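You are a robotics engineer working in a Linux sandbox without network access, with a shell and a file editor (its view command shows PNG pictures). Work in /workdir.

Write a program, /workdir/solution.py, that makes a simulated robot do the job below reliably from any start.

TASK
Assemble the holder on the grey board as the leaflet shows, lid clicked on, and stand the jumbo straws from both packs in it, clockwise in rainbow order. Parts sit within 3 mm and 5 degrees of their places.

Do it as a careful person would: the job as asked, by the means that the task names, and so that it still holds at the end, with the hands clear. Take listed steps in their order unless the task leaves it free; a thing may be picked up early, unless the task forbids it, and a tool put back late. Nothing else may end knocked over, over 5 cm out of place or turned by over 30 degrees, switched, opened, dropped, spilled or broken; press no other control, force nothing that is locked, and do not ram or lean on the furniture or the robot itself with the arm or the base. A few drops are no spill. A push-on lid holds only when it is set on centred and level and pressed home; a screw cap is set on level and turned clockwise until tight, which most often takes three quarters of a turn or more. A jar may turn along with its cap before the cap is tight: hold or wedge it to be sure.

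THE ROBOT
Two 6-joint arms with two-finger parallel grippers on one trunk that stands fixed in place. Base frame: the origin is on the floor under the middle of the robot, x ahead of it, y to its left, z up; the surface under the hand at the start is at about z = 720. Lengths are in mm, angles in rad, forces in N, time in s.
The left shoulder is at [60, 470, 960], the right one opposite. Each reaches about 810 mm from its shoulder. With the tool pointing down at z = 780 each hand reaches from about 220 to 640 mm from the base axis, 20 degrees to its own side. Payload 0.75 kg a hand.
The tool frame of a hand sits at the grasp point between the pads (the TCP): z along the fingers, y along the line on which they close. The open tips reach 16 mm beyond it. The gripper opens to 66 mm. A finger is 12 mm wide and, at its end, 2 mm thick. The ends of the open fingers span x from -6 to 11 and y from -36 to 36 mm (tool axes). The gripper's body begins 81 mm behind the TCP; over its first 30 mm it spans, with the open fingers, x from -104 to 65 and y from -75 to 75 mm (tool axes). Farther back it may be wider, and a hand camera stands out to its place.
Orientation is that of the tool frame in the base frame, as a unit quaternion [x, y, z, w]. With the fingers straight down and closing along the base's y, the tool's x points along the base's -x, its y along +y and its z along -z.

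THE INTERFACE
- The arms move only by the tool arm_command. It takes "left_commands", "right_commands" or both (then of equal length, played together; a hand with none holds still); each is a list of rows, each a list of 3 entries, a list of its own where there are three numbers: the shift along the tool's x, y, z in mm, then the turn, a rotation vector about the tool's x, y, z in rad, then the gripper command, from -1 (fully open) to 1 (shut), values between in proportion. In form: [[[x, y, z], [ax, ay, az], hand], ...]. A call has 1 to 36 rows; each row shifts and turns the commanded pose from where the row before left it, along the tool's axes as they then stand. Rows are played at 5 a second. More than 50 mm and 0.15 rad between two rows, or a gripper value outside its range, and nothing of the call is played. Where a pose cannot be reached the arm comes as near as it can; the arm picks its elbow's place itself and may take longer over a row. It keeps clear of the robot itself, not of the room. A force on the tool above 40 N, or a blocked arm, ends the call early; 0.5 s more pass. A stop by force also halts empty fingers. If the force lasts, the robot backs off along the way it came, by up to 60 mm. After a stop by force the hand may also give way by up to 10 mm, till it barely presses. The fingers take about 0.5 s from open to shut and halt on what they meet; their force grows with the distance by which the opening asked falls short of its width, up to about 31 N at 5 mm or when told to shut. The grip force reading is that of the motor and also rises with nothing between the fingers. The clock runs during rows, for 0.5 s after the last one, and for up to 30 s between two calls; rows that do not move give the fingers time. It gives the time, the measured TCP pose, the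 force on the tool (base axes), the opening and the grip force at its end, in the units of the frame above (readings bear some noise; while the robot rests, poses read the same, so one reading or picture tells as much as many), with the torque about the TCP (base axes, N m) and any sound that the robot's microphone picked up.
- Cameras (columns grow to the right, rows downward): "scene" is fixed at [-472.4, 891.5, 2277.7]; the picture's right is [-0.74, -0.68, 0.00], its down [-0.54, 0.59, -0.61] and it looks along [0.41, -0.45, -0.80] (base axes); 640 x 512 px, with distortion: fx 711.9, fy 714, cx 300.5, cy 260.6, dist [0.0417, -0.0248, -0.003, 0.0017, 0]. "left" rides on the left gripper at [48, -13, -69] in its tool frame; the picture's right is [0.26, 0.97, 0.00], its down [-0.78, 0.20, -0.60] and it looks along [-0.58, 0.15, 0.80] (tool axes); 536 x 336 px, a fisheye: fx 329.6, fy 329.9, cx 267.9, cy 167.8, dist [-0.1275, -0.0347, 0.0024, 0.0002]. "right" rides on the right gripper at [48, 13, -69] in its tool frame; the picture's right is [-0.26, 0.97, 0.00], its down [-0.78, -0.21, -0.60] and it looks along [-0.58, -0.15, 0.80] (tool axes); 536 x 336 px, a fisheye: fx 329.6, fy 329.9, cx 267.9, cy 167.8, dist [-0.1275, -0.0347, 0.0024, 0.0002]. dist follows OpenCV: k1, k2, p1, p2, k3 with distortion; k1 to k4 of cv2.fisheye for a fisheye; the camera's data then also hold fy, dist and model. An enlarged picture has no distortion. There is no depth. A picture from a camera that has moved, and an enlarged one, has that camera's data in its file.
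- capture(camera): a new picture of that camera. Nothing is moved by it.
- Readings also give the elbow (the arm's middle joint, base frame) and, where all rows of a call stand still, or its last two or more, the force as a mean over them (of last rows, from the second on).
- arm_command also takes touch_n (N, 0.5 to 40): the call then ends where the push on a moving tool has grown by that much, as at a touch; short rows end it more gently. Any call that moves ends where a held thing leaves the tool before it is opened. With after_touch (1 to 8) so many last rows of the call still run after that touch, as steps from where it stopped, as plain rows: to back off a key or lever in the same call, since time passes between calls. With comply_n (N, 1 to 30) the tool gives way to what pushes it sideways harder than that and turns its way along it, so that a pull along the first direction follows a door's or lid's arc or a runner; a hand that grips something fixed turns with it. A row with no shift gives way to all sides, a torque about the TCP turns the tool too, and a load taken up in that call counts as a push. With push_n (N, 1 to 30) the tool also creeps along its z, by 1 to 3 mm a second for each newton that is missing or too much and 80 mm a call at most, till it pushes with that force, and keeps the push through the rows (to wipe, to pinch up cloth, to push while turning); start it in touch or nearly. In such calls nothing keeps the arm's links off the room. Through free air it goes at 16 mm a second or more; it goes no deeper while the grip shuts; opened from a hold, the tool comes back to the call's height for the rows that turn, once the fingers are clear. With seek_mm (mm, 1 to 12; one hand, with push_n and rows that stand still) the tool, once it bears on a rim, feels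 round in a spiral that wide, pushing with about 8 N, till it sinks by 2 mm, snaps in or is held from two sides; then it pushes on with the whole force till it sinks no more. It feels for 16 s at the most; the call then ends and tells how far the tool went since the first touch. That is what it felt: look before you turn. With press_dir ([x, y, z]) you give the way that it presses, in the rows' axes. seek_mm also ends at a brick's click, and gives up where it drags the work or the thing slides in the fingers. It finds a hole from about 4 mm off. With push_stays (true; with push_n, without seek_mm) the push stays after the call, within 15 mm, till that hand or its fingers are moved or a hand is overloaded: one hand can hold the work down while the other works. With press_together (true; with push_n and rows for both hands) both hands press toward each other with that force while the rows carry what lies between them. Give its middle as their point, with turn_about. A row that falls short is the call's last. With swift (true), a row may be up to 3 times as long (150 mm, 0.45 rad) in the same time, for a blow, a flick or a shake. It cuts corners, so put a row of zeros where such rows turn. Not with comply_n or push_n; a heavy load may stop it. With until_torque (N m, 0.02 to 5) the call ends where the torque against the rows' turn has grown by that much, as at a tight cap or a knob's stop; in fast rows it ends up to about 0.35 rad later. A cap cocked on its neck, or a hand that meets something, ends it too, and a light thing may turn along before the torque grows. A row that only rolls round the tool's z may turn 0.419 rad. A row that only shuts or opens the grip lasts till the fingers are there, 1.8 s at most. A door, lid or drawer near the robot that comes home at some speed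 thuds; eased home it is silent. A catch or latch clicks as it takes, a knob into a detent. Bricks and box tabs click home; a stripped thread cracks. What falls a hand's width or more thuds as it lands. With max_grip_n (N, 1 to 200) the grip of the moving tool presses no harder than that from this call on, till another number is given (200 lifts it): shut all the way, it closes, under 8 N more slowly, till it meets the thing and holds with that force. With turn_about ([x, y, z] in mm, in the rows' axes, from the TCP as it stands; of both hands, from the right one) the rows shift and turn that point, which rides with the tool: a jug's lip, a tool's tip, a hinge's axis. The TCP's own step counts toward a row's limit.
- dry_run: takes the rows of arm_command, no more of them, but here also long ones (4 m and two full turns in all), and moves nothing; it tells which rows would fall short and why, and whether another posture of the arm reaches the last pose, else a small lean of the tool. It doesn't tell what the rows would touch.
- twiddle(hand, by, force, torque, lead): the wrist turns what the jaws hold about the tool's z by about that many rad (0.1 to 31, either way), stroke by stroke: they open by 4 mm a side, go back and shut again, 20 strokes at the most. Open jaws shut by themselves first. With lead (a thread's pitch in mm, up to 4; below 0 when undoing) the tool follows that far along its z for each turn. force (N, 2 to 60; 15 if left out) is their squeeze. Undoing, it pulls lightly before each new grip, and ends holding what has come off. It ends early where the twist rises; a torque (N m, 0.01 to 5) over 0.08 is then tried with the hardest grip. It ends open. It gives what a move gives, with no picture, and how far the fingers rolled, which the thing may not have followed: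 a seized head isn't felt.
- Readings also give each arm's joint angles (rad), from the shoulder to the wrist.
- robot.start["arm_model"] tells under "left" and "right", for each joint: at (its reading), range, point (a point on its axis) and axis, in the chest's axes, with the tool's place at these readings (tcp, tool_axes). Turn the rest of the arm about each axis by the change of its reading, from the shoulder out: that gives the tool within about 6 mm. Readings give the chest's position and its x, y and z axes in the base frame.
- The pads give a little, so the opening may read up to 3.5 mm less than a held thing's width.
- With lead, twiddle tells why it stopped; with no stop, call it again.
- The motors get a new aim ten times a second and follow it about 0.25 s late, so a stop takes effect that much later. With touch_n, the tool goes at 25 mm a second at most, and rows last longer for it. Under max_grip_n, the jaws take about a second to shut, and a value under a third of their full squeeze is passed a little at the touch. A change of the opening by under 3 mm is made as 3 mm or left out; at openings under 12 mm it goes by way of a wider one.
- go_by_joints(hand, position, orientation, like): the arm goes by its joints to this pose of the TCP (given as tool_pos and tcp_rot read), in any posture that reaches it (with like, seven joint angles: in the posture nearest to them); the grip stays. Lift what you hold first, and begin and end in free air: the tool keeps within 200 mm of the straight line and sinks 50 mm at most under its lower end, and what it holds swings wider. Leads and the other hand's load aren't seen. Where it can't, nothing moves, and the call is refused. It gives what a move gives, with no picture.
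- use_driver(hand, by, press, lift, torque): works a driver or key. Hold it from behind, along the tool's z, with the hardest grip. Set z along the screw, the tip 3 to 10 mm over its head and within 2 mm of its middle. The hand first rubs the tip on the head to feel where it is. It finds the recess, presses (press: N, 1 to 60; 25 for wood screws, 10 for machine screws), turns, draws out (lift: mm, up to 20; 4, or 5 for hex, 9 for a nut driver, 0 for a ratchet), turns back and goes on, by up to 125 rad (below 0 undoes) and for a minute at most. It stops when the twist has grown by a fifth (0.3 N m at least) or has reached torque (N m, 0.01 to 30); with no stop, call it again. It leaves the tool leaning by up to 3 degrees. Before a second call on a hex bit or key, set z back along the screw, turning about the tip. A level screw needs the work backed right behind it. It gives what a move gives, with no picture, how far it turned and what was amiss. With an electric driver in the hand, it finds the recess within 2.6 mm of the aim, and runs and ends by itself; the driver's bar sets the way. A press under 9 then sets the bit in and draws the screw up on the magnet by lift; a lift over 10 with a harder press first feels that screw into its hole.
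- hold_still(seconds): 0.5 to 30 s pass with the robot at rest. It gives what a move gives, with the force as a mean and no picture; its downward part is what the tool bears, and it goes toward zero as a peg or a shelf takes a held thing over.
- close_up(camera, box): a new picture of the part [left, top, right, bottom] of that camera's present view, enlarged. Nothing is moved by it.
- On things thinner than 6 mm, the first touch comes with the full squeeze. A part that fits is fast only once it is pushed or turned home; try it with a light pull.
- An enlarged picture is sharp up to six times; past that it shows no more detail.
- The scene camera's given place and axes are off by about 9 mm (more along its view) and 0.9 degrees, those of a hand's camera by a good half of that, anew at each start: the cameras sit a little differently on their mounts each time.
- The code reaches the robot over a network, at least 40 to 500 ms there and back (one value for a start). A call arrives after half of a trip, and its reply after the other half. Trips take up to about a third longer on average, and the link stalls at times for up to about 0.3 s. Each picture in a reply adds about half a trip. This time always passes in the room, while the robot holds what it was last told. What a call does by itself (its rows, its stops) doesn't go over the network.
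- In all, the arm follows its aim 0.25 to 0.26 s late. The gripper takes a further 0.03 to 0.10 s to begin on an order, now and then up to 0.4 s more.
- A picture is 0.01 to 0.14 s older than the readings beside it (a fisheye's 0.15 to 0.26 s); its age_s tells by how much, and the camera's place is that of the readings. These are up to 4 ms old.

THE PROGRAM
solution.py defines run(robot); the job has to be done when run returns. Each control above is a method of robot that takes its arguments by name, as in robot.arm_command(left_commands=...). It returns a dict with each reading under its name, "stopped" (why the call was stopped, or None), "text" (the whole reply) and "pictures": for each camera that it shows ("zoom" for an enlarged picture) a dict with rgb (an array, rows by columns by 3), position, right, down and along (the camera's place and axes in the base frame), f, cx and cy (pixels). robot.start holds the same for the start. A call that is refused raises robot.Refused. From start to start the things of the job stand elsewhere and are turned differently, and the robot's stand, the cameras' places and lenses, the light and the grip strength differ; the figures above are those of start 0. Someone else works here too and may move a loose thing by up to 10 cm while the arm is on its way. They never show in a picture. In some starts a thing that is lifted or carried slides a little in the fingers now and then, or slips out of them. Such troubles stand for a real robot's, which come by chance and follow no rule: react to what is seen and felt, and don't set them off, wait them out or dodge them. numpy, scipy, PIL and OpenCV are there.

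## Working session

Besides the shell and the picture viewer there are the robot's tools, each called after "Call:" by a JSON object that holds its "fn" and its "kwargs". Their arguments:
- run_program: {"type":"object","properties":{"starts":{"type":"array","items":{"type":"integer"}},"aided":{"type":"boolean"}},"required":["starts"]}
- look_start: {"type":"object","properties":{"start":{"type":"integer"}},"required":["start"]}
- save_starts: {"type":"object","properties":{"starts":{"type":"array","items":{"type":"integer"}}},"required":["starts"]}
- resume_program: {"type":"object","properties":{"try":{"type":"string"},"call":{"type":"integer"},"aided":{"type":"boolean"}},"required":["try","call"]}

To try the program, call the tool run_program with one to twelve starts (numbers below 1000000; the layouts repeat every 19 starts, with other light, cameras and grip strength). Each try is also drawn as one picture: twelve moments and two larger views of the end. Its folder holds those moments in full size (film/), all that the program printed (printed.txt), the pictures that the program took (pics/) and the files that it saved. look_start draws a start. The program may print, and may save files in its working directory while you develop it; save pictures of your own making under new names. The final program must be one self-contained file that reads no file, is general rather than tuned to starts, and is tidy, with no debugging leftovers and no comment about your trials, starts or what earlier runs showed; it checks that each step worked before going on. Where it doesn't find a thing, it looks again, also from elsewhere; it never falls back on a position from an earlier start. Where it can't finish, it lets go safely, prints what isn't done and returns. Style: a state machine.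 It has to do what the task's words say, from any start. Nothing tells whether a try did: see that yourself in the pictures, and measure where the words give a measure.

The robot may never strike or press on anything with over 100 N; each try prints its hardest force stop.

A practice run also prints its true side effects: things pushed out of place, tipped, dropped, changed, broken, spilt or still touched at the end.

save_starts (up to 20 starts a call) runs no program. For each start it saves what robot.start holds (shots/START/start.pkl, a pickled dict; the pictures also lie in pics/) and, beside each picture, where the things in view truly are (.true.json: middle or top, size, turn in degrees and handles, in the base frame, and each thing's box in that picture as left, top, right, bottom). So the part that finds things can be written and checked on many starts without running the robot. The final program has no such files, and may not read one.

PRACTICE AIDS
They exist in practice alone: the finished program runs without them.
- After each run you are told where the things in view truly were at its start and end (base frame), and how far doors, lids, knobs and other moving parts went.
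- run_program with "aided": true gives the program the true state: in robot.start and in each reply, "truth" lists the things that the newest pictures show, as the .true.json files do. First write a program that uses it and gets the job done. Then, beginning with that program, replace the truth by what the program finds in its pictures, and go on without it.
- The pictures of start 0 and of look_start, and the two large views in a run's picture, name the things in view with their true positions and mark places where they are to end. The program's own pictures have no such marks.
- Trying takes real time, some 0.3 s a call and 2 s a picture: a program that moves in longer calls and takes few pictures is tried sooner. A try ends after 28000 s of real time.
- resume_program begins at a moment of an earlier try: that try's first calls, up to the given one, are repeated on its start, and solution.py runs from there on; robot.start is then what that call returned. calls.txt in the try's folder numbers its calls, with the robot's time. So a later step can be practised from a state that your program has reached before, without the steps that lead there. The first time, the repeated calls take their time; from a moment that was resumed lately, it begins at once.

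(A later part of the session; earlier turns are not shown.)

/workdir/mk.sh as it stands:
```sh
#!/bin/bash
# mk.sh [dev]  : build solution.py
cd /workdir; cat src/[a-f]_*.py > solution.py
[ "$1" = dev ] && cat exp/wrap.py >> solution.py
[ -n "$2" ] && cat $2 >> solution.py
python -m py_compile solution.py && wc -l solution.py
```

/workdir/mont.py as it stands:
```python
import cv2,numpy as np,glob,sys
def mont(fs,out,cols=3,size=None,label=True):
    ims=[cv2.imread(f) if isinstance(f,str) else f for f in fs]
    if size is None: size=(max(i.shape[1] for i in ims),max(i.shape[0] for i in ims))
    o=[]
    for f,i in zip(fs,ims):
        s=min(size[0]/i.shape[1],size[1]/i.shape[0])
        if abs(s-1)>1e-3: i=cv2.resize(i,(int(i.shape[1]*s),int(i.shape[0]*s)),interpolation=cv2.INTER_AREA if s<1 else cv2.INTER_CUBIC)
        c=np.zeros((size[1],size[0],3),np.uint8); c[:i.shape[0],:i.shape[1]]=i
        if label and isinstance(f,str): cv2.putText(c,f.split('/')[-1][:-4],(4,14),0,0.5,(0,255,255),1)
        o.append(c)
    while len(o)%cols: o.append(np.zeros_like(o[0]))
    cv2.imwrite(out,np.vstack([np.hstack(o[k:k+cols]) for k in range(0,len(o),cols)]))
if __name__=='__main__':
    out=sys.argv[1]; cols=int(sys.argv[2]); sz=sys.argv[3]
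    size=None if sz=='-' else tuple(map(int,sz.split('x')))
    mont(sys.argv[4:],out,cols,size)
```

```bash
cd /workdir && cat exp/wrap.py && cat res.sh lg.sh exp/ed.py && cat exp/fake.py exp/fakehook.py | head -150
```

```text
# ======== development only ========
import pickle, time, os, traceback, functools
np.set_printoptions(precision=1, suppress=True, linewidth=200)
DEV = dict(n=0, last=None, t0=time.time(), calls=0, log=open('log.txt', 'w'), job=None, ims={})
def say(*a):
    print(f"[{DEV['calls']}]", *a, file=DEV['log'], flush=True)
def pstr(T):
    return f"{T[:3,3]} r{np.degrees(log_rot(T[:3,:3]))}"
_vinit = View.__init__
def vinit(self, arm, picture):
    other = arm.other; _vinit(self, arm, picture); DEV['n'] += 1; self.n = DEV['n']; self.picture = picture
    self.im = np.clip(picture['rgb'][..., ::-1] * 1.3, 0, 255).astype('u1').copy()
    cs, _ = cv2.findContours((self.free > .5).astype('u1'), cv2.RETR_LIST, cv2.CHAIN_APPROX_NONE); cv2.drawContours(self.im, cs, -1, (0, 128, 255), 1)
    cv2.imwrite(f'o{self.n:03d}.jpg', self.im)
    self.meta = dict(side=arm.side, q=self.q, errors=arm.errors.copy(), opening=arm.opening, oq=other.q.copy(), oerr=other.errors.copy(), oopen=other.opening, f=self.f, centre=self.centre, call=DEV['calls'], cam=self.cam.copy())
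    DEV['ims'][self.n] = self.meta
View.__init__ = vinit
def overlay(view, model, T, cyl=(), colour=(255, 0, 255), text=''):
    M = invert(view.cam) @ T
    for P, t, c in model(invert(M)[:3, 3]):
        if len(P):
            P = P[~hidden(apply(T, P), view.cam[:3, 3], cyl)]
            for u in view.pixels(apply(M, P)):
                if np.abs(u).max() < 5000: cv2.circle(view.im, tuple(int(round(x * 16)) for x in u), 12, colour, -1, cv2.LINE_AA, 4)
    view.row = getattr(view, 'row', 0) + 16
    cv2.putText(view.im, f'{view.n} {text}', (4, view.row), 0, .5, (0, 255, 255), 1)
    cv2.imwrite(f'o{view.n:03d}.jpg', view.im)
_finit = Fit.__init__
def finit(self, views, model, guess, spread, cylinders=(), reach=4.0):
    _finit(self, views, model, guess, spread, cylinders, reach); DEV['last'] = self; self.args = views, model, guess, cylinders
    caller = traceback.extract_stack(limit=2)[0].name
    if caller not in ('spot', 'track'):
        say(f'  fit/{caller} v{[v.n for v in views]} share {self.share:.2f} n {self.count} off {untwist(invert(guess) @ self.T) * [57.3,57.3,57.3,1,1,1]}' + (f' doubt {self.doubt(DEV["job"].part.tip):.2f}' if caller == 'fuse' else ''))
        if len(views) == 1: overlay(views[0], model, self.T, cylinders, (255, 255, 0), f'{caller} {self.share:.2f}')
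Fit.__init__ = finit
_spot = Thing.spot
def spot(self, view, guess, reach, spread, cylinders=()):
    DEV['last'] = None; f = _spot(self, view, guess, reach, spread, cylinders); l = DEV['last']
    view.meta.setdefault('spots', []).append((self.name, guess, reach, spread, cylinders))
    if l is None: say(f'  v{view.n} {view.arm.side} {self.name}: no sweep hit'); overlay(view, self.outline, guess, cylinders, (0, 0, 255), self.name + ' none')
    else:
        say(f"  v{view.n} {view.arm.side} {self.name}: {'ok' if f else 'BAD'} share {l.share:.2f} n {l.count} at {l.T[:3,3]} off {untwist(invert(guess) @ l.T) * [57.3,57.3,57.3,1,1,1]}")
        overlay(view, self.edges, l.T, cylinders, (255, 0, 255) if f else (0, 0, 255), f'{self.name} {l.share:.2f}')
    return f
Thing.spot = spot
_track = Thing.track
def track(self, view, guesses, reach, spread, cylinders=()):
    t = time.time(); f = _track(self, view, guesses, reach, spread, cylinders); l = DEV['last']; guess = guesses[len(guesses) // 2]
    view.meta.setdefault('tracks', []).append((self.name, guesses, reach, spread, cylinders))
    say(f"  v{view.n} {view.arm.side} track {self.name[:14]}: {'ok' if f else 'BAD'} share {l.share:.2f} n {l.count} at {l.T[:3,3]} off {untwist(invert(guess) @ l.T) * [57.3,57.3,57.3,1,1,1]} {time.time() - t:.1f}s")
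    overlay(view, self.edges, l.T, cylinders, (255, 0, 255) if f else (0, 0, 255), f'{self.name[:14]} {l.share:.2f}')
    return f
Thing.track = track
_solve = Calibration.solve
def solve(self):
    m = _solve(self); DEV['misfit'] = m
    if m[-1] > 2: say('  misfit', m)
    return m
Calibration.solve = solve
_sinit = Setback.__init__
def sinit(self, *a):
    _sinit(self, *a); say('  SETBACK', *a)
Setback.__init__ = sinit
_settle = Arm.settle
def settle(self, target, point=(0, 0, 0), *a, **k):
    n = DEV['calls']; m0 = target - apply(self.tool(), point); r = _settle(self, target, point, *a, **k)
    say(f"  settle {r} in {DEV['calls'] - n}: {m0} -> {target - apply(self.tool(), point)}"); return r
Arm.settle = settle
_send = Arm.send
MOVES = []
def send(self, rows, **o):
    q0 = self.q.copy()
    try: _send(self, rows, **o)
    finally:
        r = self.reply
        MOVES.append(dict(call=DEV['calls'], side=self.side, q0=q0, q=self.q.copy(), aim=self.aim.copy(), lean=self.lean.copy(), rows=len(rows), o=o, open=self.opening, held=self.held and self.held.name,
                          F=r[self.side + '_contact_force'], M=r[self.side + '_torque'], grip=r[self.side + '_finger_force'], T=self.tool()))
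Arm.send = send
import io, zlib, base64
class Pk(pickle.Pickler):
    def persistent_id(s, o):
        if isinstance(o, Spy): return 'robot'
        if isinstance(o, type) and globals().get(o.__name__) is o and o.__module__ == __name__: return 'class ' + o.__name__
        if isinstance(o, np.ndarray) and o.dtype == np.uint8 and o.ndim == 3: return 'img %d %d' % o.shape[:2]
class Upk(pickle.Unpickler):
    def persistent_load(s, i):
        return s.robot if i == 'robot' else globals()[i[6:]] if i.startswith('class') else np.zeros((*map(int, i.split()[1:]), 3), 'u1')
def dump(job, name):
    b = io.BytesIO(); Pk(b).dump((job, name, DEV['calls'])); open(f"state_{DEV['calls']:04d}_{name}.pkl", 'wb').write(zlib.compress(b.getvalue()))
def undump(data, robot):
    u = Upk(io.BytesIO(zlib.decompress(data))); u.robot = robot; return u.load()
RESUME = None
STATE_SKIP = {'run', 'stops', 'next_hole', 'check_hold', 'plan_part_grip', 'tick_off'}
def wrap_state(name, fn):
    @functools.wraps(fn)
    def inner(self):
        say(f"== {name} {self.part.name if self.part else ''} t={time.time() - DEV['t0']:.0f}")
        if name != 'survey': dump(self, name)
        r = fn(self)
        if name == 'align': say('  hold', pstr(self.arm.hold), 'open', self.arm.opening)
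        if name == 'calibrate':
            say('misfits', DEV['misfit']); [say(a.side, a.errors / ERROR_SPREAD) for a in self.arms]
            [say(t.name, pstr(t.T), getattr(t, 'slots', '')) for t in self.room.things]
        return r
    return inner
_init = Job.__init__
_first = list(vars(Job)).index('survey')
for _n, _f in list(vars(Job).items())[_first:]:
    if hasattr(_f, '__code__') and _f.__code__.co_argcount == 1 and _n not in STATE_SKIP:
        setattr(Job, _n, wrap_state(_n, _f))
class Spy:
    def __init__(s, r): s.r, s.start, s.Refused = r, r.start, r.Refused
    def __reduce__(s): return (str, ('robot',))
    def __getattr__(s, name):
        f = getattr(s.r, name)
        def call(**k):
            r = f(**k); DEV['calls'] += 1
            if r.get('stopped'): say('  STOP', name, r['stopped'])
            for l in r['text'].split('\n'):
                if 'sound' in l or 'heard' in l or 'short' in l: say('  TEXT', l[:200])
            return r
        return call
def run(robot):
    try:
        if RESUME:
            job, name, DEV['calls'] = undump(base64.b64decode(RESUME), Spy(robot)); DEV['job'] = job
            if 'on_resume' in globals(): name = on_resume(job, name) or name
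            job.run(getattr(job, name))
        else:
            job = DEV['job'] = Job(Spy(robot)); job.run()
    except Exception:
        say(traceback.format_exc()); print(traceback.format_exc()[-300:])
    pickle.dump(DEV['ims'], open('views.pkl', 'wb')); pickle.dump(MOVES, open('moves.pkl', 'wb'))
    print('calls', DEV['calls'], 'pictures', DEV['n'], 'time', round(time.time() - DEV['t0']))
#!/bin/bash
# res.sh runs/X/state_N_name.pkl [extra.py]
cd /workdir; python -c "
import base64,sys; print('RESUME = %r'%base64.b64encode(open('$1','rb').read()).decode())" > /tmp/resume.py
[ -n "$2" ] && cat $2 >> /tmp/resume.py
./mk.sh dev /tmp/resume.py
#!/bin/bash
# lg.sh run [from-pattern] [lines]
grep -v "^  File\|^    " /workdir/runs/$1/log.txt | cut -c1-${W:-170} | sed -n "/${2:-== choose}/,\$p" | head -${3:-60}
def sub(f,a,b,n=1):
    s=open(f).read(); assert s.count(a)>=1,(f,a)
    if n==1: assert s.count(a)==1,(f,a,s.count(a))
    open(f,'w').write(s.replace(a,b))
def between(f,a,b,new):
    """replace from the start of a up to (not including) b"""
    s=open(f).read(); assert s.count(a)==1,(f,a,s.count(a)); i=s.index(a); j=s.index(b,i+1); open(f,'w').write(s[:i]+new+s[j:])
A,B,C,D,P,J=['/workdir/src/'+x for x in ('a_geom.py','b_arm.py','c_vision.py','d_things.py','e_plan.py','f_job.py')]; W='/workdir/exp/wrap.py'
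"""A kinematic stand-in with perfect vision, to test planning: fake.py start [start...]"""
import pickle,sys,glob,time,os,traceback
exec(open('/workdir/exp/lay.py').read().split("if __name__")[0])
for f in sorted(glob.glob('/workdir/src/[a-f]_*.py')): exec(compile(open(f).read(),f,'exec'))
np.set_printoptions(precision=1,suppress=True,linewidth=200)
SOFTNESS*=0; SAG*=0; DRAG*=0; DRAG_PER_LOAD*=0
VERB=os.environ.get('V')
class Fake:
    class Refused(Exception): pass
    def __init__(s,st):
        s.start=pickle.load(open(f'/workdir/shots/{st}/start.pkl','rb')); s.r=dict(s.start); s.n=0; s.pics=0; s.rows=0
        s.T={a:pose(Rotation.from_quat(s.r[a+'_tcp_rot']).as_matrix(),s.r[a+'_tool_pos']) for a in ('left','right')}
        s.mount={a:invert(s.T[a])@camera_pose(s.start['pictures'][a]) for a in s.T}
    def rep(s):
        s.n+=1
        for a,T in s.T.items(): s.r[a+'_tcp_rot']=Rotation.from_matrix(T[:3,:3]).as_quat(); s.r[a+'_tool_pos']=T[:3,3].copy(); s.r[a+'_mean force']=[0,0,0]
        return dict(s.r)
    def arm_command(s,**k):
        for a in s.T:
            for d,w,g in k.get(a+'_commands',[]):
                assert np.linalg.norm(d)<=50 and np.linalg.norm(w)<=.15 and -1<=g<=1
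                s.T[a]=s.T[a]@twist(np.r_[w,d]); s.rows+=1
                s.r[a+'_opening']=(1-g)*33 if g<1 else s.job.part.width-1
        return s.rep()
    def go_by_joints(s,hand,position,orientation,**k): s.T[hand]=pose(Rotation.from_quat(orientation).as_matrix(),position); return s.rep()
    def hold_still(s,seconds): return s.rep()
    def close_up(s,camera,box):
        r=s.rep(); s.pics+=1; C=s.T[camera]@s.mount[camera]
        r['pictures']={'zoom':dict(rgb=np.zeros((16,16,3),'u1'),f=20.,cx=8,cy=8,position=C[:3,3],right=C[:3,0],down=C[:3,1],along=C[:3,2])}; return r
def truth(st):
    T=things(st); cup=cup_of(T); W={}
    W['cup']=upright(cup[0],cup[1],831,-1.57); W['lid']=upright(cup[0],cup[1]+137,747,-1.57); W['insert']=upright(cup[0],cup[1]-135,737,-1.57)
    lf=LEAF.get(st,cup[:2]+[100,-5]); W['leaflet']=upright(lf[0],lf[1],720,0)
    for sg,n in ((1,'left pack'),(-1,'right pack')):
        S=sorted([t for t in T if t['name']=='jumbo straw' and sg*(t['centre'][1]-cup[1])>0],key=lambda t:t['centre'][0])
        a=np.radians(S[0]['yaw']); c=np.mean([t['centre'] for t in S],0)-105*level(a); W[n]=upright(*c,a)
    return W
LEAF={}
if os.path.exists('/workdir/exp/leaf.py'): exec(open('/workdir/exp/leaf.py').read())
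class F: pass
def mkfit(T): f=F(); f.T=T; f.weight=np.diag([1e6]*3+[50]*3); f.share=1; f.count=100; f.doubt=lambda p:0; return f
def spot(self,view,guess,reach,spread,cyl=()):
    job=view.arm.robot.job
    if job.part is not None or self.name not in W: return mkfit(guess)
    return mkfit(W[self.name]) if np.linalg.norm((W[self.name]-guess)[:2,3])<reach else None
Thing.spot=spot
Thing.track=lambda self,view,guesses,*a: mkfit(guesses[len(guesses)//2])
def name_colours(self,view,T): self.slots=dict(enumerate('blue orange green red purple yellow'.split() if 'left' in self.name else 'green red blue yellow purple orange'.split()))
Pack.name_colours=name_colours
Fit=lambda views,model,guess,*a,**k: mkfit(guess)
sweep=lambda view,model,starts,*a,**k:(starts[1 if len(starts)==24 else len(starts)//2],1.0)
_si=Setback.__init__
def si(self,*a): _si(self,*a); print('   SETBACK',f.job.part and f.job.part.name,*a)
Setback.__init__=si
if os.path.exists('/workdir/exp/fakehook.py'): exec(open('/workdir/exp/fakehook.py').read())
for st in map(int,sys.argv[1:]):
    W=truth(st); f=Fake(st); t=time.time(); f.job=Job(f)
    try: f.job.run()
    except Exception: print(traceback.format_exc()[-900:])
    print(st,f.n,'calls',f.pics,'pics',f.rows,'rows',round(time.time()-t),'s',flush=True)
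say=lambda *a:None
_close=Job.close_on
def close_on(self,part,grip,opening):
    f.job.part.width=part.width
    if isinstance(part,Straw):
        k=np.argmin(np.abs(STRAW_GRIPS-grip).sum((1,2))); print(f'{part.colour[0]}{self.arm.side[0].upper()}{np.degrees(TILTS[k]):.0f}/{np.degrees(ROLLS[k]):.0f}',end=' ')
    else: print(part.name,self.arm.side,round(np.degrees(np.arccos(-grip[2,2]))),end=' ')
    _close(self,part,grip,opening)
Job.close_on=close_on
_mr=Job.slide_pack
def slide_pack(self):
    r=_mr(self); p=self.part.pack; print('MOVE',(apply(p.T,p.middle)-apply(p.home,p.middle))[:2].round(),round(np.degrees(wrap(heading_of(p.T[:3,0])-heading_of(p.home[:3,0])))),end=' '); return r
Job.slide_pack=slide_pack
MOST_SETBACKS=1
```

View /workdir/start0/pics/000_scene.png

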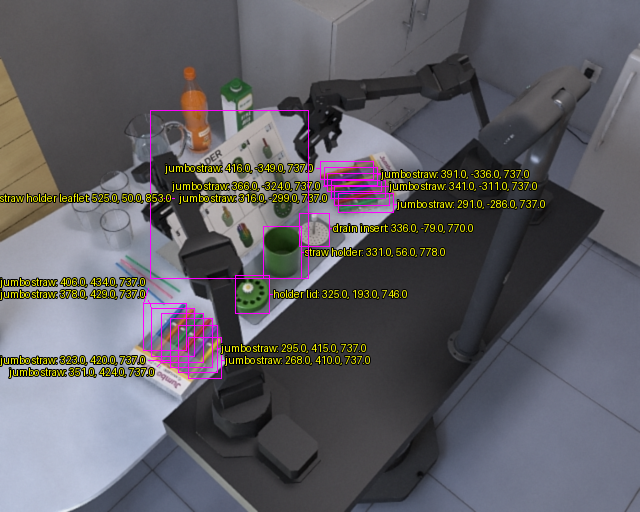

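```bash
cd /workdir && ./mk.sh dev
```

```text
1773 solution.py
```

Call:
{"fn": "run_program", "kwargs": {"starts": [0,1,3,7]}}

```text
start 0: the program ran to its end; ended at 1753 s after 924 calls; force stops 0; side effects: sh blue1 is still touched; picture: runs/018_start0/film.png
truly, at the start (base frame, mm): straw holder middle [331.0, 56.0, 778.0], turned -88.0 degrees; drain insert middle [336.0, -79.0, 770.0], turned -88.0 degrees; jumbo straw middle [268.0, 410.0, 737.0], turned 100.0 degrees; jumbo straw middle [295.0, 415.0, 737.0], turned 100.0 degrees; jumbo straw middle [323.0, 420.0, 737.0], turned 100.0 degrees; jumbo straw middle [351.0, 424.0, 737.0], turned 100.0 degrees; jumbo straw middle [378.0, 429.0, 737.0], turned 100.0 degrees; jumbo straw middle [406.0, 434.0, 737.0], turned 100.0 degrees; jumbo straw middle [291.0, -286.0, 737.0], turned -117.0 degrees; jumbo straw middle [316.0, -299.0, 737.0], turned -117.0 degrees; jumbo straw middle [341.0, -311.0, 737.0], turned -117.0 degrees; jumbo straw middle [366.0, -324.0, 737.0], turned -117.0 degrees; jumbo straw middle [391.0, -336.0, 737.0], turned -117.0 degrees; jumbo straw middle [416.0, -349.0, 737.0], turned -117.0 degrees; holder lid middle [325.0, 193.0, 746.0], turned -88.0 degrees; straw holder leaflet middle [525.0, 50.0, 853.0], turned -90.0 degrees
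truly, at the end (base frame, mm): straw holder middle [336.0, 74.0, 778.0], turned -88.0 degrees; drain insert middle [336.0, 74.0, 775.0], turned -88.0 degrees; jumbo straw middle [319.0, 41.0, 844.0], turned -101.0 degrees; jumbo straw middle [272.0, 417.0, 737.0], turned -72.0 degrees; jumbo straw middle [371.0, 75.0, 844.0], turned -10.0 degrees; jumbo straw middle [301.0, 74.0, 844.0], turned -101.0 degrees; jumbo straw middle [355.0, 43.0, 844.0], turned -32.0 degrees; jumbo straw middle [319.0, 105.0, 959.0], turned -107.0 degrees; jumbo straw middle [303.0, 90.0, 844.0], turned 100.0 degrees; jumbo straw middle [367.0, 57.0, 844.0], turned 99.0 degrees; jumbo straw middle [295.0, -323.0, 737.0], turned -7.0 degrees; jumbo straw middle [304.0, 55.0, 844.0], turned 105.0 degrees; jumbo straw middle [350.0, -332.0, 737.0], turned -7.0 degrees; jumbo straw middle [336.0, 38.0, 844.0], turned 89.0 degrees; holder lid middle [336.0, 74.0, 844.0], turned -88.0 degrees; straw holder leaflet middle [525.0, 50.0, 853.0], turned -90.0 degrees
Setback: the red straw of the left pack or the holder has shifted
Setback: the red straw of the right pack or the holder has shifted
Setback: the green straw of the left pack or the holder has shifted
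Setback: the green straw of the left pack or the holder has shifted
Setback: the green straw of the left pack or the holder has shifted
Setback: the green straw of the left pack or the holder has shifted
Setback: the lid is no longer where it was
Setback: the blue straw of the left pack or the holder has shifted
Setback: the blue straw of the left pack or the holder has shifted
Setback: the blue straw of the left pack or the holder has shifted
Setback: the blue straw of the left pack or the holder has shifted
Setback: the blue straw of the left pack or the holder has shifted
Setback: the blue straw of the left pack or the holder has shifted
Setback: the blue straw of the left pack or the holder has shifted
Setback: the blue straw of the left pack or the holder has shifted
Setback: the blue straw of the left pack or the holder has shifted
Not done: blue straw of the left pack, blue straw of the right pack, purple straw of the left pack, purple straw of the right pack
calls 924 pictures 157 time 1338

start 1: the program ran to its end; ended at 2020 s after 1027 calls; force stops 0; side effects: none; picture: runs/018_start1/film.png
truly, at the start (base frame, mm): straw holder middle [465.0, 61.0, 778.0], turned -93.0 degrees; drain insert middle [458.0, -73.0, 770.0], turned -93.0 degrees; jumbo straw middle [426.0, 412.0, 737.0], turned 80.0 degrees; jumbo straw middle [454.0, 407.0, 737.0], turned 80.0 degrees; jumbo straw middle [481.0, 403.0, 737.0], turned 80.0 degrees; jumbo straw middle [509.0, 398.0, 737.0], turned 80.0 degrees; jumbo straw middle [537.0, 393.0, 737.0], turned 80.0 degrees; jumbo straw middle [564.0, 388.0, 737.0], turned 80.0 degrees; jumbo straw middle [491.0, -272.0, 737.0], turned -100.0 degrees; jumbo straw middle [519.0, -277.0,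 737.0], turned -100.0 degrees; jumbo straw middle [547.0, -282.0, 737.0], turned -100.0 degrees; jumbo straw middle [574.0, -287.0, 737.0], turned -100.0 degrees; jumbo straw middle [602.0, -292.0, 737.0], turned -100.0 degrees; jumbo straw middle [629.0, -297.0, 737.0], turned -100.0 degrees; holder lid middle [473.0, 198.0, 746.0], turned -93.0 degrees; parts board middle [465.0, 61.0, 723.0], turned -93.0 degrees
truly, at the end (base frame, mm): straw holder middle [466.0, 62.0, 778.0], turned -93.0 degrees; drain insert middle [466.0, 61.0, 775.0], turned -88.0 degrees; jumbo straw middle [446.0, 32.0, 844.0], turned -10.0 degrees; jumbo straw middle [487.0, 92.0, 844.0], turned -1.0 degrees; jumbo straw middle [502.0, 60.0, 844.0], turned -91.0 degrees; jumbo straw middle [431.0, 64.0, 844.0], turned -91.0 degrees; jumbo straw middle [482.0, 30.0, 844.0], turned -11.0 degrees; jumbo straw middle [449.0, 95.0, 844.0], turned 0.0 degrees; jumbo straw middle [435.0, 81.0, 844.0], turned 99.0 degrees; jumbo straw middle [496.0, 42.0, 844.0], turned 90.0 degrees; jumbo straw middle [468.0, 97.0, 844.0], turned 87.0 degrees; jumbo straw middle [434.0, 46.0, 844.0], turned 19.0 degrees; jumbo straw middle [498.0, 77.0, 844.0], turned 39.0 degrees; jumbo straw middle [464.0, 27.0, 844.0], turned 28.0 degrees; holder lid middle [466.0, 62.0, 844.0], turned -93.0 degrees; straw pack middle [498.0, 420.0, 735.0], turned -100.0 degrees
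Setback: the cup is no longer where it was
Setback: the cup is no longer where it was
Setback: the red straw of the right pack or the holder has shifted
Setback: the green straw of the left pack or the holder has shifted
Setback: the purple straw of the left pack or the holder has shifted
Setback: the purple straw of the left pack or the holder has shifted
Setback: the purple straw of the right pack or the holder has shifted
Setback: the purple straw of the right pack or the holder has shifted
Setback: the purple straw of the right pack or the holder has shifted
Setback: the purple straw of the right pack or the holder has shifted
Setback: the purple straw of the right pack or the holder has shifted
Setback: the purple straw of the right pack or the holder has shifted
Done.
calls 1027 pictures 171 time 1492

start 3: the program ran to its end; ended at 1880 s after 1028 calls; force stops 0; side effects: sh purple2 is still touched; picture: runs/018_start3/film.png
truly, at the start (base frame, mm): straw holder middle [302.0, 11.0, 778.0], turned -87.0 degrees; drain insert middle [308.0, -124.0, 770.0], turned -87.0 degrees; jumbo straw middle [294.0, 376.0, 737.0], turned 91.0 degrees; jumbo straw middle [322.0, 377.0, 737.0], turned 91.0 degrees; jumbo straw middle [350.0, 377.0, 737.0], turned 91.0 degrees; jumbo straw middle [378.0, 378.0, 737.0], turned 91.0 degrees; jumbo straw middle [406.0, 378.0, 737.0], turned 91.0 degrees; jumbo straw middle [434.0, 379.0, 737.0], turned 91.0 degrees; jumbo straw middle [310.0, -343.0, 737.0], turned -107.0 degrees; jumbo straw middle [337.0, -351.0, 737.0], turned -107.0 degrees; jumbo straw middle [363.0, -359.0, 737.0], turned -107.0 degrees; jumbo straw middle [390.0, -368.0, 737.0], turned -107.0 degrees; jumbo straw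 middle [417.0, -376.0, 737.0], turned -107.0 degrees; jumbo straw middle [444.0, -385.0, 737.0], turned -107.0 degrees; holder lid middle [296.0, 147.0, 746.0], turned -87.0 degrees; straw holder leaflet middle [525.0, 0.0, 853.0], turned -90.0 degrees
truly, at the end (base frame, mm): straw holder middle [302.0, 10.0, 778.0], turned -87.0 degrees; drain insert middle [302.0, 11.0, 775.0], turned -90.0 degrees; jumbo straw middle [285.0, -21.0, 844.0], turned -110.0 degrees; jumbo straw middle [318.0, 42.0, 844.0], turned -100.0 degrees; jumbo straw middle [338.0, 11.0, 844.0], turned -99.0 degrees; jumbo straw middle [267.0, 7.0, 844.0], turned -68.0 degrees; jumbo straw middle [321.0, -21.0, 844.0], turned -124.0 degrees; jumbo straw middle [283.0, 40.0, 844.0], turned -122.0 degrees; jumbo straw middle [269.0, 26.0, 844.0], turned 110.0 degrees; jumbo straw middle [333.0, -8.0, 844.0], turned 101.0 degrees; jumbo straw middle [301.0, 45.0, 844.0], turned 110.0 degrees; jumbo straw middle [271.0, -10.0, 844.0], turned 110.0 degrees; jumbo straw middle [332.0, 28.0, 962.0], turned 100.0 degrees; jumbo straw middle [304.0, -27.0, 844.0], turned 110.0 degrees; holder lid middle [302.0, 10.0, 844.0], turned -87.0 degrees; straw holder leaflet middle [525.0, 0.0, 853.0], turned -90.0 degrees
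Setback: the yellow straw of the left pack or the holder has shifted
Setback: the green straw of the left pack or the holder has shifted
Setback: the green straw of the left pack or the holder has shifted
Setback: the purple straw of the left pack does not go into its hole
Setback: the purple straw of the right pack or the holder has shifted
Setback: the purple straw of the right pack or the holder has shifted
Setback: the purple straw of the right pack or the holder has shifted
Setback: the purple straw of the right pack or the holder has shifted
Setback: the purple straw of the right pack or the holder has shifted
Setback: the purple straw of the right pack or the holder has shifted
Setback: the purple straw of the right pack or the holder has shifted
Setback: the purple straw of the right pack or the holder has shifted
Setback: the purple straw of the right pack or the holder has shifted
Not done: purple straw of the right pack
calls 1028 pictures 172 time 1446

start 7: the program ran to its end; ended at 1129 s after 575 calls; force stops 0; side effects: none; picture: runs/018_start7/film.png
truly, at the start (base frame, mm): straw holder middle [470.0, -40.0, 778.0], turned -92.0 degrees; drain insert middle [465.0, -175.0, 770.0], turned -92.0 degrees; jumbo straw middle [425.0, 308.0, 737.0], turned 88.0 degrees; jumbo straw middle [453.0, 308.0, 737.0], turned 88.0 degrees; jumbo straw middle [481.0, 307.0, 737.0], turned 88.0 degrees; jumbo straw middle [509.0, 306.0, 737.0], turned 88.0 degrees; jumbo straw middle [537.0, 305.0, 737.0], turned 88.0 degrees; jumbo straw middle [565.0, 305.0, 737.0], turned 88.0 degrees; jumbo straw middle [417.0, -418.0, 737.0], turned -87.0 degrees; jumbo straw middle [445.0, -417.0, 737.0], turned -87.0 degrees; jumbo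 straw middle [473.0, -416.0, 737.0], turned -87.0 degrees; jumbo straw middle [501.0, -415.0, 737.0], turned -87.0 degrees; jumbo straw middle [529.0, -413.0, 737.0], turned -87.0 degrees; jumbo straw middle [557.0, -412.0, 737.0], turned -87.0 degrees; holder lid middle [474.0, 97.0, 746.0], turned -92.0 degrees; parts board middle [470.0, -40.0, 723.0], turned -92.0 degrees
truly, at the end (base frame, mm): straw holder middle [470.0, -42.0, 778.0], turned -92.0 degrees; drain insert middle [470.0, -43.0, 775.0], turned -92.0 degrees; jumbo straw middle [451.0, -73.0, 844.0], turned -21.0 degrees; jumbo straw middle [452.0, 307.0, 737.0], turned 83.0 degrees; jumbo straw middle [507.0, -44.0, 844.0], turned -93.0 degrees; jumbo straw middle [433.0, -40.0, 844.0], turned -91.0 degrees; jumbo straw middle [487.0, -73.0, 844.0], turned -41.0 degrees; jumbo straw middle [564.0, 302.0, 737.0], turned 81.0 degrees; jumbo straw middle [417.0, -418.0, 737.0], turned -60.0 degrees; jumbo straw middle [500.0, -61.0, 844.0], turned 80.0 degrees; jumbo straw middle [473.0, -416.0, 737.0], turned -60.0 degrees; jumbo straw middle [437.0, -58.0, 844.0], turned 89.0 degrees; jumbo straw middle [529.0, -413.0, 737.0], turned 74.0 degrees; jumbo straw middle [468.0, -78.0, 844.0], turned 15.0 degrees; holder lid middle [470.0, -42.0, 844.0], turned -92.0 degrees; straw pack middle [488.0, -435.0, 735.0], turned -87.0 degrees
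Setback: the green straw of the left pack or the holder has shifted
Setback: the green straw of the right pack is not seen in its slot
Setback: the green straw of the right pack is not seen in its slot
Setback: the green straw of the right pack is not seen in its slot
Setback: the green straw of the right pack is not seen in its slot
Setback: the green straw of the right pack is not seen in its slot
Setback: the green straw of the right pack is not seen in its slot
Setback: the green straw of the right pack is not seen in its slot
Setback: the green straw of the right pack is not seen in its slot
Setback: the green straw of the right pack is not seen in its slot
Not done: green straw of the right pack, blue straw of the left pack, blue straw of the right pack, purple straw of the left pack, purple straw of the right pack
calls 575 pictures 103 time 812
```

```bash
cd /workdir && W=150 ./lg.sh 018_start0 "== choose" 75
```

```text
[108] == choose  t=177
[108] == pick_part insert t=177
[111]   v34 right cup: ok share 0.80 n 115 at [329.1  55.  831.1] off [ 0.   0.1  0.  -0.1 -0.1  0.1]
[114]   v35 right insert: ok share 0.97 n 341 at [333.7 -80.4 733.8] off [-0.1 -0.1  0.  -0.  -0.1 -0.2]
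[117]   v36 right track insert: ok share 1.00 n 167 at [334.3 -80.6 734.2] off [-0.  -0.1 -0.1  0.2  0.6  0.2] 0.0s
[121]   settle True in 2: [-1.1 -3.6 -3.2] -> [0.1 0.7 1.4]
[123]   settle True in 1: [-0.4  1.9 -0.9] -> [-1.4 -0.  -0.5]
[124]   settle True in 0: [ 0.2 -0.1 -0.2] -> [ 0.2 -0.1 -0.2]
[126] == carry insert t=196
[128] == align insert t=200
[131]   v37 left track cup: ok share 0.83 n 94 at [328.9  54.9 830.2] off [-0.2 -0.1 -0.   0.1  0.2 -0.8] 0.0s
[131]   v37 left track insert: ok share 0.86 n 302 at [307.8  15.6 873.7] off [ 0.1 -0.3 -0.  -0.6 -1.3 -0.5] 0.2s
[134]   v38 left track cup: ok share 0.78 n 112 at [328.5  54.5 829.5] off [-0.3 -0.5 -0.   0.1  0.5 -1.5] 0.0s
[134]   v38 left track insert: ok share 0.91 n 320 at [308.2  16.9 874.5] off [ 0.3 -0.4 -0.2 -1.  -0.7  0.2] 0.2s
[134]   fit/fuse v[37, 38] share 0.89 n 624 off [-0.  0. -0. -0. -0.  0.] doubt 0.03
[134]   hold [13.3  1.1 77.7] r[170.9 -45.7 -15.2] open 14.6
[134] == straighten insert t=215
[135]   settle False in 0: [-0.6 -0.8  2.1] -> [-0.6 -0.8  2.1]
[135] == set_insert insert t=216
[137]   settle True in 1: [0.3 0.9 0.7] -> [-0.6  0.3  0.8]
[138]   settle True in 0: [-0.3 -1.1 -1.9] -> [-0.3 -1.1 -1.9]
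[139]   settle True in 0: [ 0.4 -0.6  0.5] -> [ 0.4 -0.6  0.5]
[141]   settle True in 1: [0.3 1.4 0.1] -> [0. 1. 1.]
[142]   settle True in 0: [-0.3  0.3 -0.6] -> [-0.3  0.3 -0.6]
[145] == check_insert insert t=229
[149]   v39 right track cup: ok share 0.78 n 141 at [329.1  54.7 831.6] off [ 0.  -0.1  0.  -0.3  0.   0.6] 0.0s
[149]   v39 right track insert: ok share 0.94 n 327 at [329.6  54.5 739.4] off [-0.2  0.1 -0.   0.1  0.4  0.4] 0.0s
[149]   insert off [-0.7 -0.2 -0.2] 0.20572524295347788
[149] == choose insert t=236
[149] == pick_part lid t=236
[153]   v40 left cup: ok share 0.93 n 133 at [329.   54.4 830.3] off [-0.1 -0.1 -0.  -0.1  0.3 -0.7]
[156]   v41 left lid: ok share 0.96 n 272 at [323.6 191.  747.4] off [-0.  -0.  -0.1  0.1  0.1  0.4]
[159]   v42 left track lid: ok share 0.96 n 293 at [323.5 190.9 747.1] off [-0.1  0.1  0.   0.1 -0.1  0.1] 0.0s
[163]   settle True in 2: [ 0.5  2.  -2. ] -> [-0.4 -0.3  1.5]
[165]   settle True in 1: [-1.4  0.9 -1.5] -> [ 0.3 -1.1  0.8]
[167]   settle True in 1: [ 1.3 -1.1  0.3] -> [ 0.6 -0.2  0.9]
[169] == carry lid t=257
[171] == align lid t=261
[174]   v43 right track cup: BAD share 0.69 n 74 at [328.9  55.6 831. ] off [-0.1 -0.  -0.   0.7 -0.9  0. ] 0.0s
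[177]   v44 right track cup: ok share 0.85 n 122 at [328.4  54.8 831.4] off [-0.1 -0.   0.   0.7  0.   0.4] 0.0s
[177]   v44 right track lid: ok share 0.63 n 83 at [300.   94.7 887.8] off [-0.1  0.5 -0.7 -4.  -4.6  1.2] 0.1s
[181]   v45 right track cup: ok share 0.95 n 74 at [329.5  54.9 831.5] off [ 0.1  0.  -0.  -0.9 -0.7  0.5] 0.0s
[181]   v45 right track lid: ok share 0.69 n 101 at [304.7  92.  886.9] off [ 0.2  0.1 -0.  -1.5 -0.2  0.6] 0.1s
[181]   fit/fuse v[44, 45] share 0.58 n 162 off [ 0.1  0.  -0.2  0.3 -0.2  0.3] doubt 0.14
[181]   hold [ 0.7 -1.  17. ] r[  46.3 -173.9    0.7] open 25.1
[181] == straighten lid t=281
[182]   settle True in 0: [-0.3  0.9  0.1] -> [-0.3  0.9  0.1]
[182] == set_lid lid t=282
[185]   settle True in 2: [ 2.7 -3.2  1.8] -> [ 0.1 -0.7 -0.1]
[190]   settle False in 4: [-2.3  1.8 -3.3] -> [ 0.2 -0.9  0.6]
[191]   settle True in 0: [-1.1  3.  -3.1] -> [-1.1  3.  -3.1]
[192]   press 3 [ 1.1 -2.9 18. ] [-1.5  1.4  7.8] None
[193]   press 6 [ 1.1 -2.8 17.9] [ 1.2 -1.3 11.5] None
[194]   press 9 [ 1.1 -2.9 17.7] [-1.7  2.1 13.5] None
[195]   TEXT heard: snap
[195]   press 12 [ 0.9 -2.5 16.5] [-1.9  1.5 15.8] snap
[199] == check_lid lid t=302
[202]   v46 left lid: ok share 0.93 n 264 at [330.3  52.3 845.3] off [ 0.  -0.1  0.1 -0.5  0.7 -0.7]
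[205]   v47 left lid: ok share 0.96 n 278 at [330.1  52.7 845.6] off [ 0.3  0.2  0.  -0.9  0.6 -0.4]
[205]   fit/fuse v[46, 47] share 0.94 n 540 off [ 0.  0.  0. -0. -0. -0.] doubt 0.02
[205]   lid [ 1.8 -2.2 14.8] 0.18529340120960205 True
[205] == choose lid t=310
[205] == draw_straw red straw of the left pack t=310
[209]   v48 left left pack: ok share 0.98 n 459 at [354.4 317.6 735.7] off [-0.1 -0.4 -0.  -1.1  0.1 -1.3]
[209]   fit/straw_in_pack v[48] share 0.99 n 78 off [ 0.  -0.   0.  -0.  -0.  -1.8]
[212]   fit/straw_in_pack v[49] share 0.85 n 66 off [ 0.1  0.  -0.  -0.1  0.3  0.1]
[215]   settle True in 1: [ 0.8 -2.  -0.4] -> [ 1.1 -0.7  0.8]
[217]   settle True in 1: [-0.9  2.5 -1.1] -> [-0.1  0.2  0.7]
[218]   settle True in 0: [-0.1 -0.8 -0.1] -> [-0.1 -0.8 -0.1]
[220]   settle True in 0: [ 0.3 -1.4  1.2] -> [ 0.3 -1.4  1.2]
[222]   settle True in 1: [ 1.3 -2.6 -0.8] -> [-0.2  0.8 -0.7]
[223]   settle True in 0: [ 0.5 -1.1  0.3] -> [ 0.5 -1.1  0.3]
[225]   settle True in 1: [ 0.3 -2.4 -0.1] -> [-0.   0.  -0.4]
[226]   settle True in 0: [ 1.7 -0.   0.2] -> [ 1.7 -0.   0.2]
[227] == carry red straw of the left pack t=336
```

```bash
cd /workdir && for s in 0 1 3 7; do echo "--- $s"; grep -B2 "SETBACK.*has shifted" runs/018_start$s/log.txt | grep -v "^--\|SETBACK\|track lid" | cut -c1-150; done
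```

```text
--- 0
[239]   v52 right track red straw of t: ok share 0.80 n 75 at [ 368.1   54.9 1060.1] off [-0.   0.5  0.  -1.3  0.2  2. ] 0.0s
[323]   v63 left track red straw of t: ok share 0.87 n 54 at [ 362.    34.2 1065.6] off [-0.1 -0.1  0.   1.2  2.1 -2.1] 0.0s
[607]   v101 right track green straw of: BAD share 0.53 n 50 at [ 296.4   51.3 1063. ] off [ 0.4  0.4 -0.  -1.2  0.9  0.9] 0.0s
[621]   v104 right track green straw of: ok share 1.00 n 39 at [ 296.2   52.5 1066.5] off [ 0.1 -0.4  0.   1.7 -0.7 -2. ] 0.0s
[639]   v108 right track green straw of: BAD share 0.49 n 46 at [ 296.1   50.2 1064.1] off [ 0.3  0.5 -0.  -1.1  0.8  0.8] 0.0s
[657]   v112 right track green straw of: BAD share 0.52 n 49 at [ 297.7   51.5 1063.6] off [ 0.4  0.3  0.  -1.   1.1  0.2] 0.0s
[802]   v133 right track blue straw of : ok share 0.64 n 45 at [ 317.1  101.9 1063.8] off [-0.1  1.2 -0.  -1.6 -0.   0.4] 0.0s
[816]   v136 right track blue straw of : BAD share 0.68 n 26 at [ 315.8  103.  1062.7] off [-0.1  0.3  0.   0.  -0.3  0.8] 0.0s
[832]   v139 right track blue straw of : BAD share 0.52 n 37 at [ 315.1  101.9 1064.2] off [ 0.1  0.1 -0.   0.1  0.5 -0.1] 0.0s
[849]   v142 right track blue straw of : BAD share 0.71 n 30 at [ 315.3  105.  1066. ] off [-0.   0.2  0.   1.6 -0.1 -1.2] 0.0s
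[866]   v145 right track blue straw of : BAD share 0.56 n 40 at [ 313.2  102.2 1065.4] off [-0.1  0.1  0.   1.8  0.7 -1.8] 0.0s
[881]   v148 right track blue straw of : ok share 1.00 n 33 at [ 317.7  103.8 1063.9] off [ 0.   0.3 -0.   0.9  1.3 -1.2] 0.0s
[896]   v151 right track blue straw of : ok share 0.71 n 49 at [ 314.4  101.3 1066.4] off [-0.1  0.9  0.  -1.4 -1.7 -1.5] 0.0s
[910]   v154 right track blue straw of : ok share 1.00 n 34 at [ 318.4  104.  1066.2] off [ 0.   0.2 -0.   1.6  1.2 -1.7] 0.0s
[924]   v157 right track blue straw of : ok share 0.61 n 42 at [ 316.7  101.6 1063.9] off [-0.   1.2 -0.  -1.6 -0.5 -0. ] 0.0s
--- 1
[337]   v69 left track red straw of t: ok share 0.86 n 83 at [ 500.    43.5 1066.3] off [ 0.  -0.2  0.  -0.8 -1.5 -2.2] 0.0s
[597]   v107 right track green straw of: ok share 1.00 n 38 at [ 432.    67.9 1066. ] off [ 0.  -0.  -0.   1.3 -0.8 -2.2] 0.0s
[798]   v135 right track purple straw o: ok share 1.00 n 35 at [ 487.6   96.7 1067.5] off [ 0.  -0.1 -0.   1.1  0.1 -2.4] 0.0s
[816]   v138 right track purple straw o: ok share 1.00 n 34 at [ 488.1   95.9 1066. ] off [ 0.   0.1 -0.   0.3  1.1 -2.4] 0.0s
[913]   v151 left track purple straw o: ok share 1.00 n 42 at [ 503.5   80.8 1066.7] off [-0.  -0.4  0.  -0.4 -1.9 -2. ] 0.0s
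[929]   v154 left track purple straw o: ok share 1.00 n 42 at [ 502.2   80.6 1067.7] off [ 0.  -0.1 -0.  -1.1 -1.3 -1.6] 0.0s
[947]   v157 left track purple straw o: ok share 1.00 n 42 at [ 505.4   80.4 1066.5] off [ 0.  -0.3  0.  -0.6 -1.8 -2. ] 0.0s
[963]   v160 left track purple straw o: ok share 1.00 n 40 at [ 503.1   81.5 1065.5] off [ 0.  -0.1  0.  -1.3 -1.1 -1.6] 0.0s
[979]   v163 left track purple straw o: ok share 1.00 n 39 at [ 502.3   81.1 1066.6] off [-0.  -0.3  0.  -0.5 -1.9 -2. ] 0.0s
[995]   v166 left track purple straw o: ok share 0.93 n 38 at [ 502.2   80.9 1068.2] off [ 0.  -0.1 -0.  -1.  -1.3 -1.6] 0.0s
--- 3
[489]   v85 right track yellow straw o: ok share 0.94 n 51 at [ 289.8  -22.7 1067.3] off [-0.  -0.3  0.   0.9 -1.1 -2.1] 0.0s
[598]   v102 right track green straw of: BAD share 0.53 n 49 at [ 271.5    4.  1064.5] off [ 0.2 -0.3 -0.   0.2  0.2 -0.4] 0.0s
[613]   v105 right track green straw of: BAD share 1.00 n 26 at [ 270.9    5.1 1063.1] off [ 0.  -0.1  0.   0.6 -0.2 -0.5] 0.0s
[910]   v148 left track purple straw o: BAD share 0.93 n 28 at [ 336.8   26.2 1061.3] off [-0.   0.1  0.  -0.7  0.2  1.9] 0.0s
[926]   v151 left track purple straw o: BAD share 0.87 n 27 at [ 335.4   25.  1063.2] off [-0.   0.1  0.  -0.6  0.3  1.9] 0.0s
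[940]   v154 left track purple straw o: BAD share 0.84 n 27 at [ 336.7   25.  1062.9] off [-0.   0.1  0.  -0.4  0.5  1.9] 0.0s
[955]   v157 left track purple straw o: BAD share 0.82 n 23 at [ 336.5   25.7 1061.3] off [ 0.   0.  -0.  -0.5  1.   2.4] 0.0s
[969]   v160 left track purple straw o: BAD share 0.87 n 26 at [ 337.    25.8 1062.9] off [-0.   0.2  0.  -0.6  0.3  1.9] 0.0s
[985]   v163 left track purple straw o: BAD share 0.28 n 8 at [ 338.6   26.2 1063.8] off [ 0.  -0.1  0.  -1.8 -2.6 -0.2] 0.0s
[998]   v166 left track purple straw o: BAD share 0.88 n 28 at [ 336.5   24.8 1065.9] off [-0.   0.1 -0.   0.4 -0.2 -0.5] 0.0s
[1014]   v169 left track purple straw o: BAD share 0.78 n 25 at [ 336.8   24.3 1062.9] off [-0.   0.2  0.  -0.5  0.5  1.9] 0.0s
[1028]   v172 left track purple straw o: BAD share 0.81 n 25 at [ 336.6   23.5 1065.4] off [ 0.   0.   0.   0.7  0.1 -0.5] 0.0s
--- 7
[506]   v90 right track green straw of: BAD share 0.97 n 30 at [ 432.7  -34.1 1066.8] off [-0.   0.  -0.   1.  -1.1 -2.3] 0.0s
```

```bash
cd /workdir && python mont.py /tmp/m.jpg 3 500x500 runs/018_start0/o101.jpg runs/018_start0/o104.jpg runs/018_start0/o133.jpg runs/018_start0/o148.jpg runs/018_start3/o148.jpg runs/018_start1/o151.jpg && ls runs/018_start0 | grep -v "^o\|^state" 
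```

```text
calls.txt
film
film.png
log.txt
moves.pkl
pics
printed.txt
solution.py
views.pkl
```

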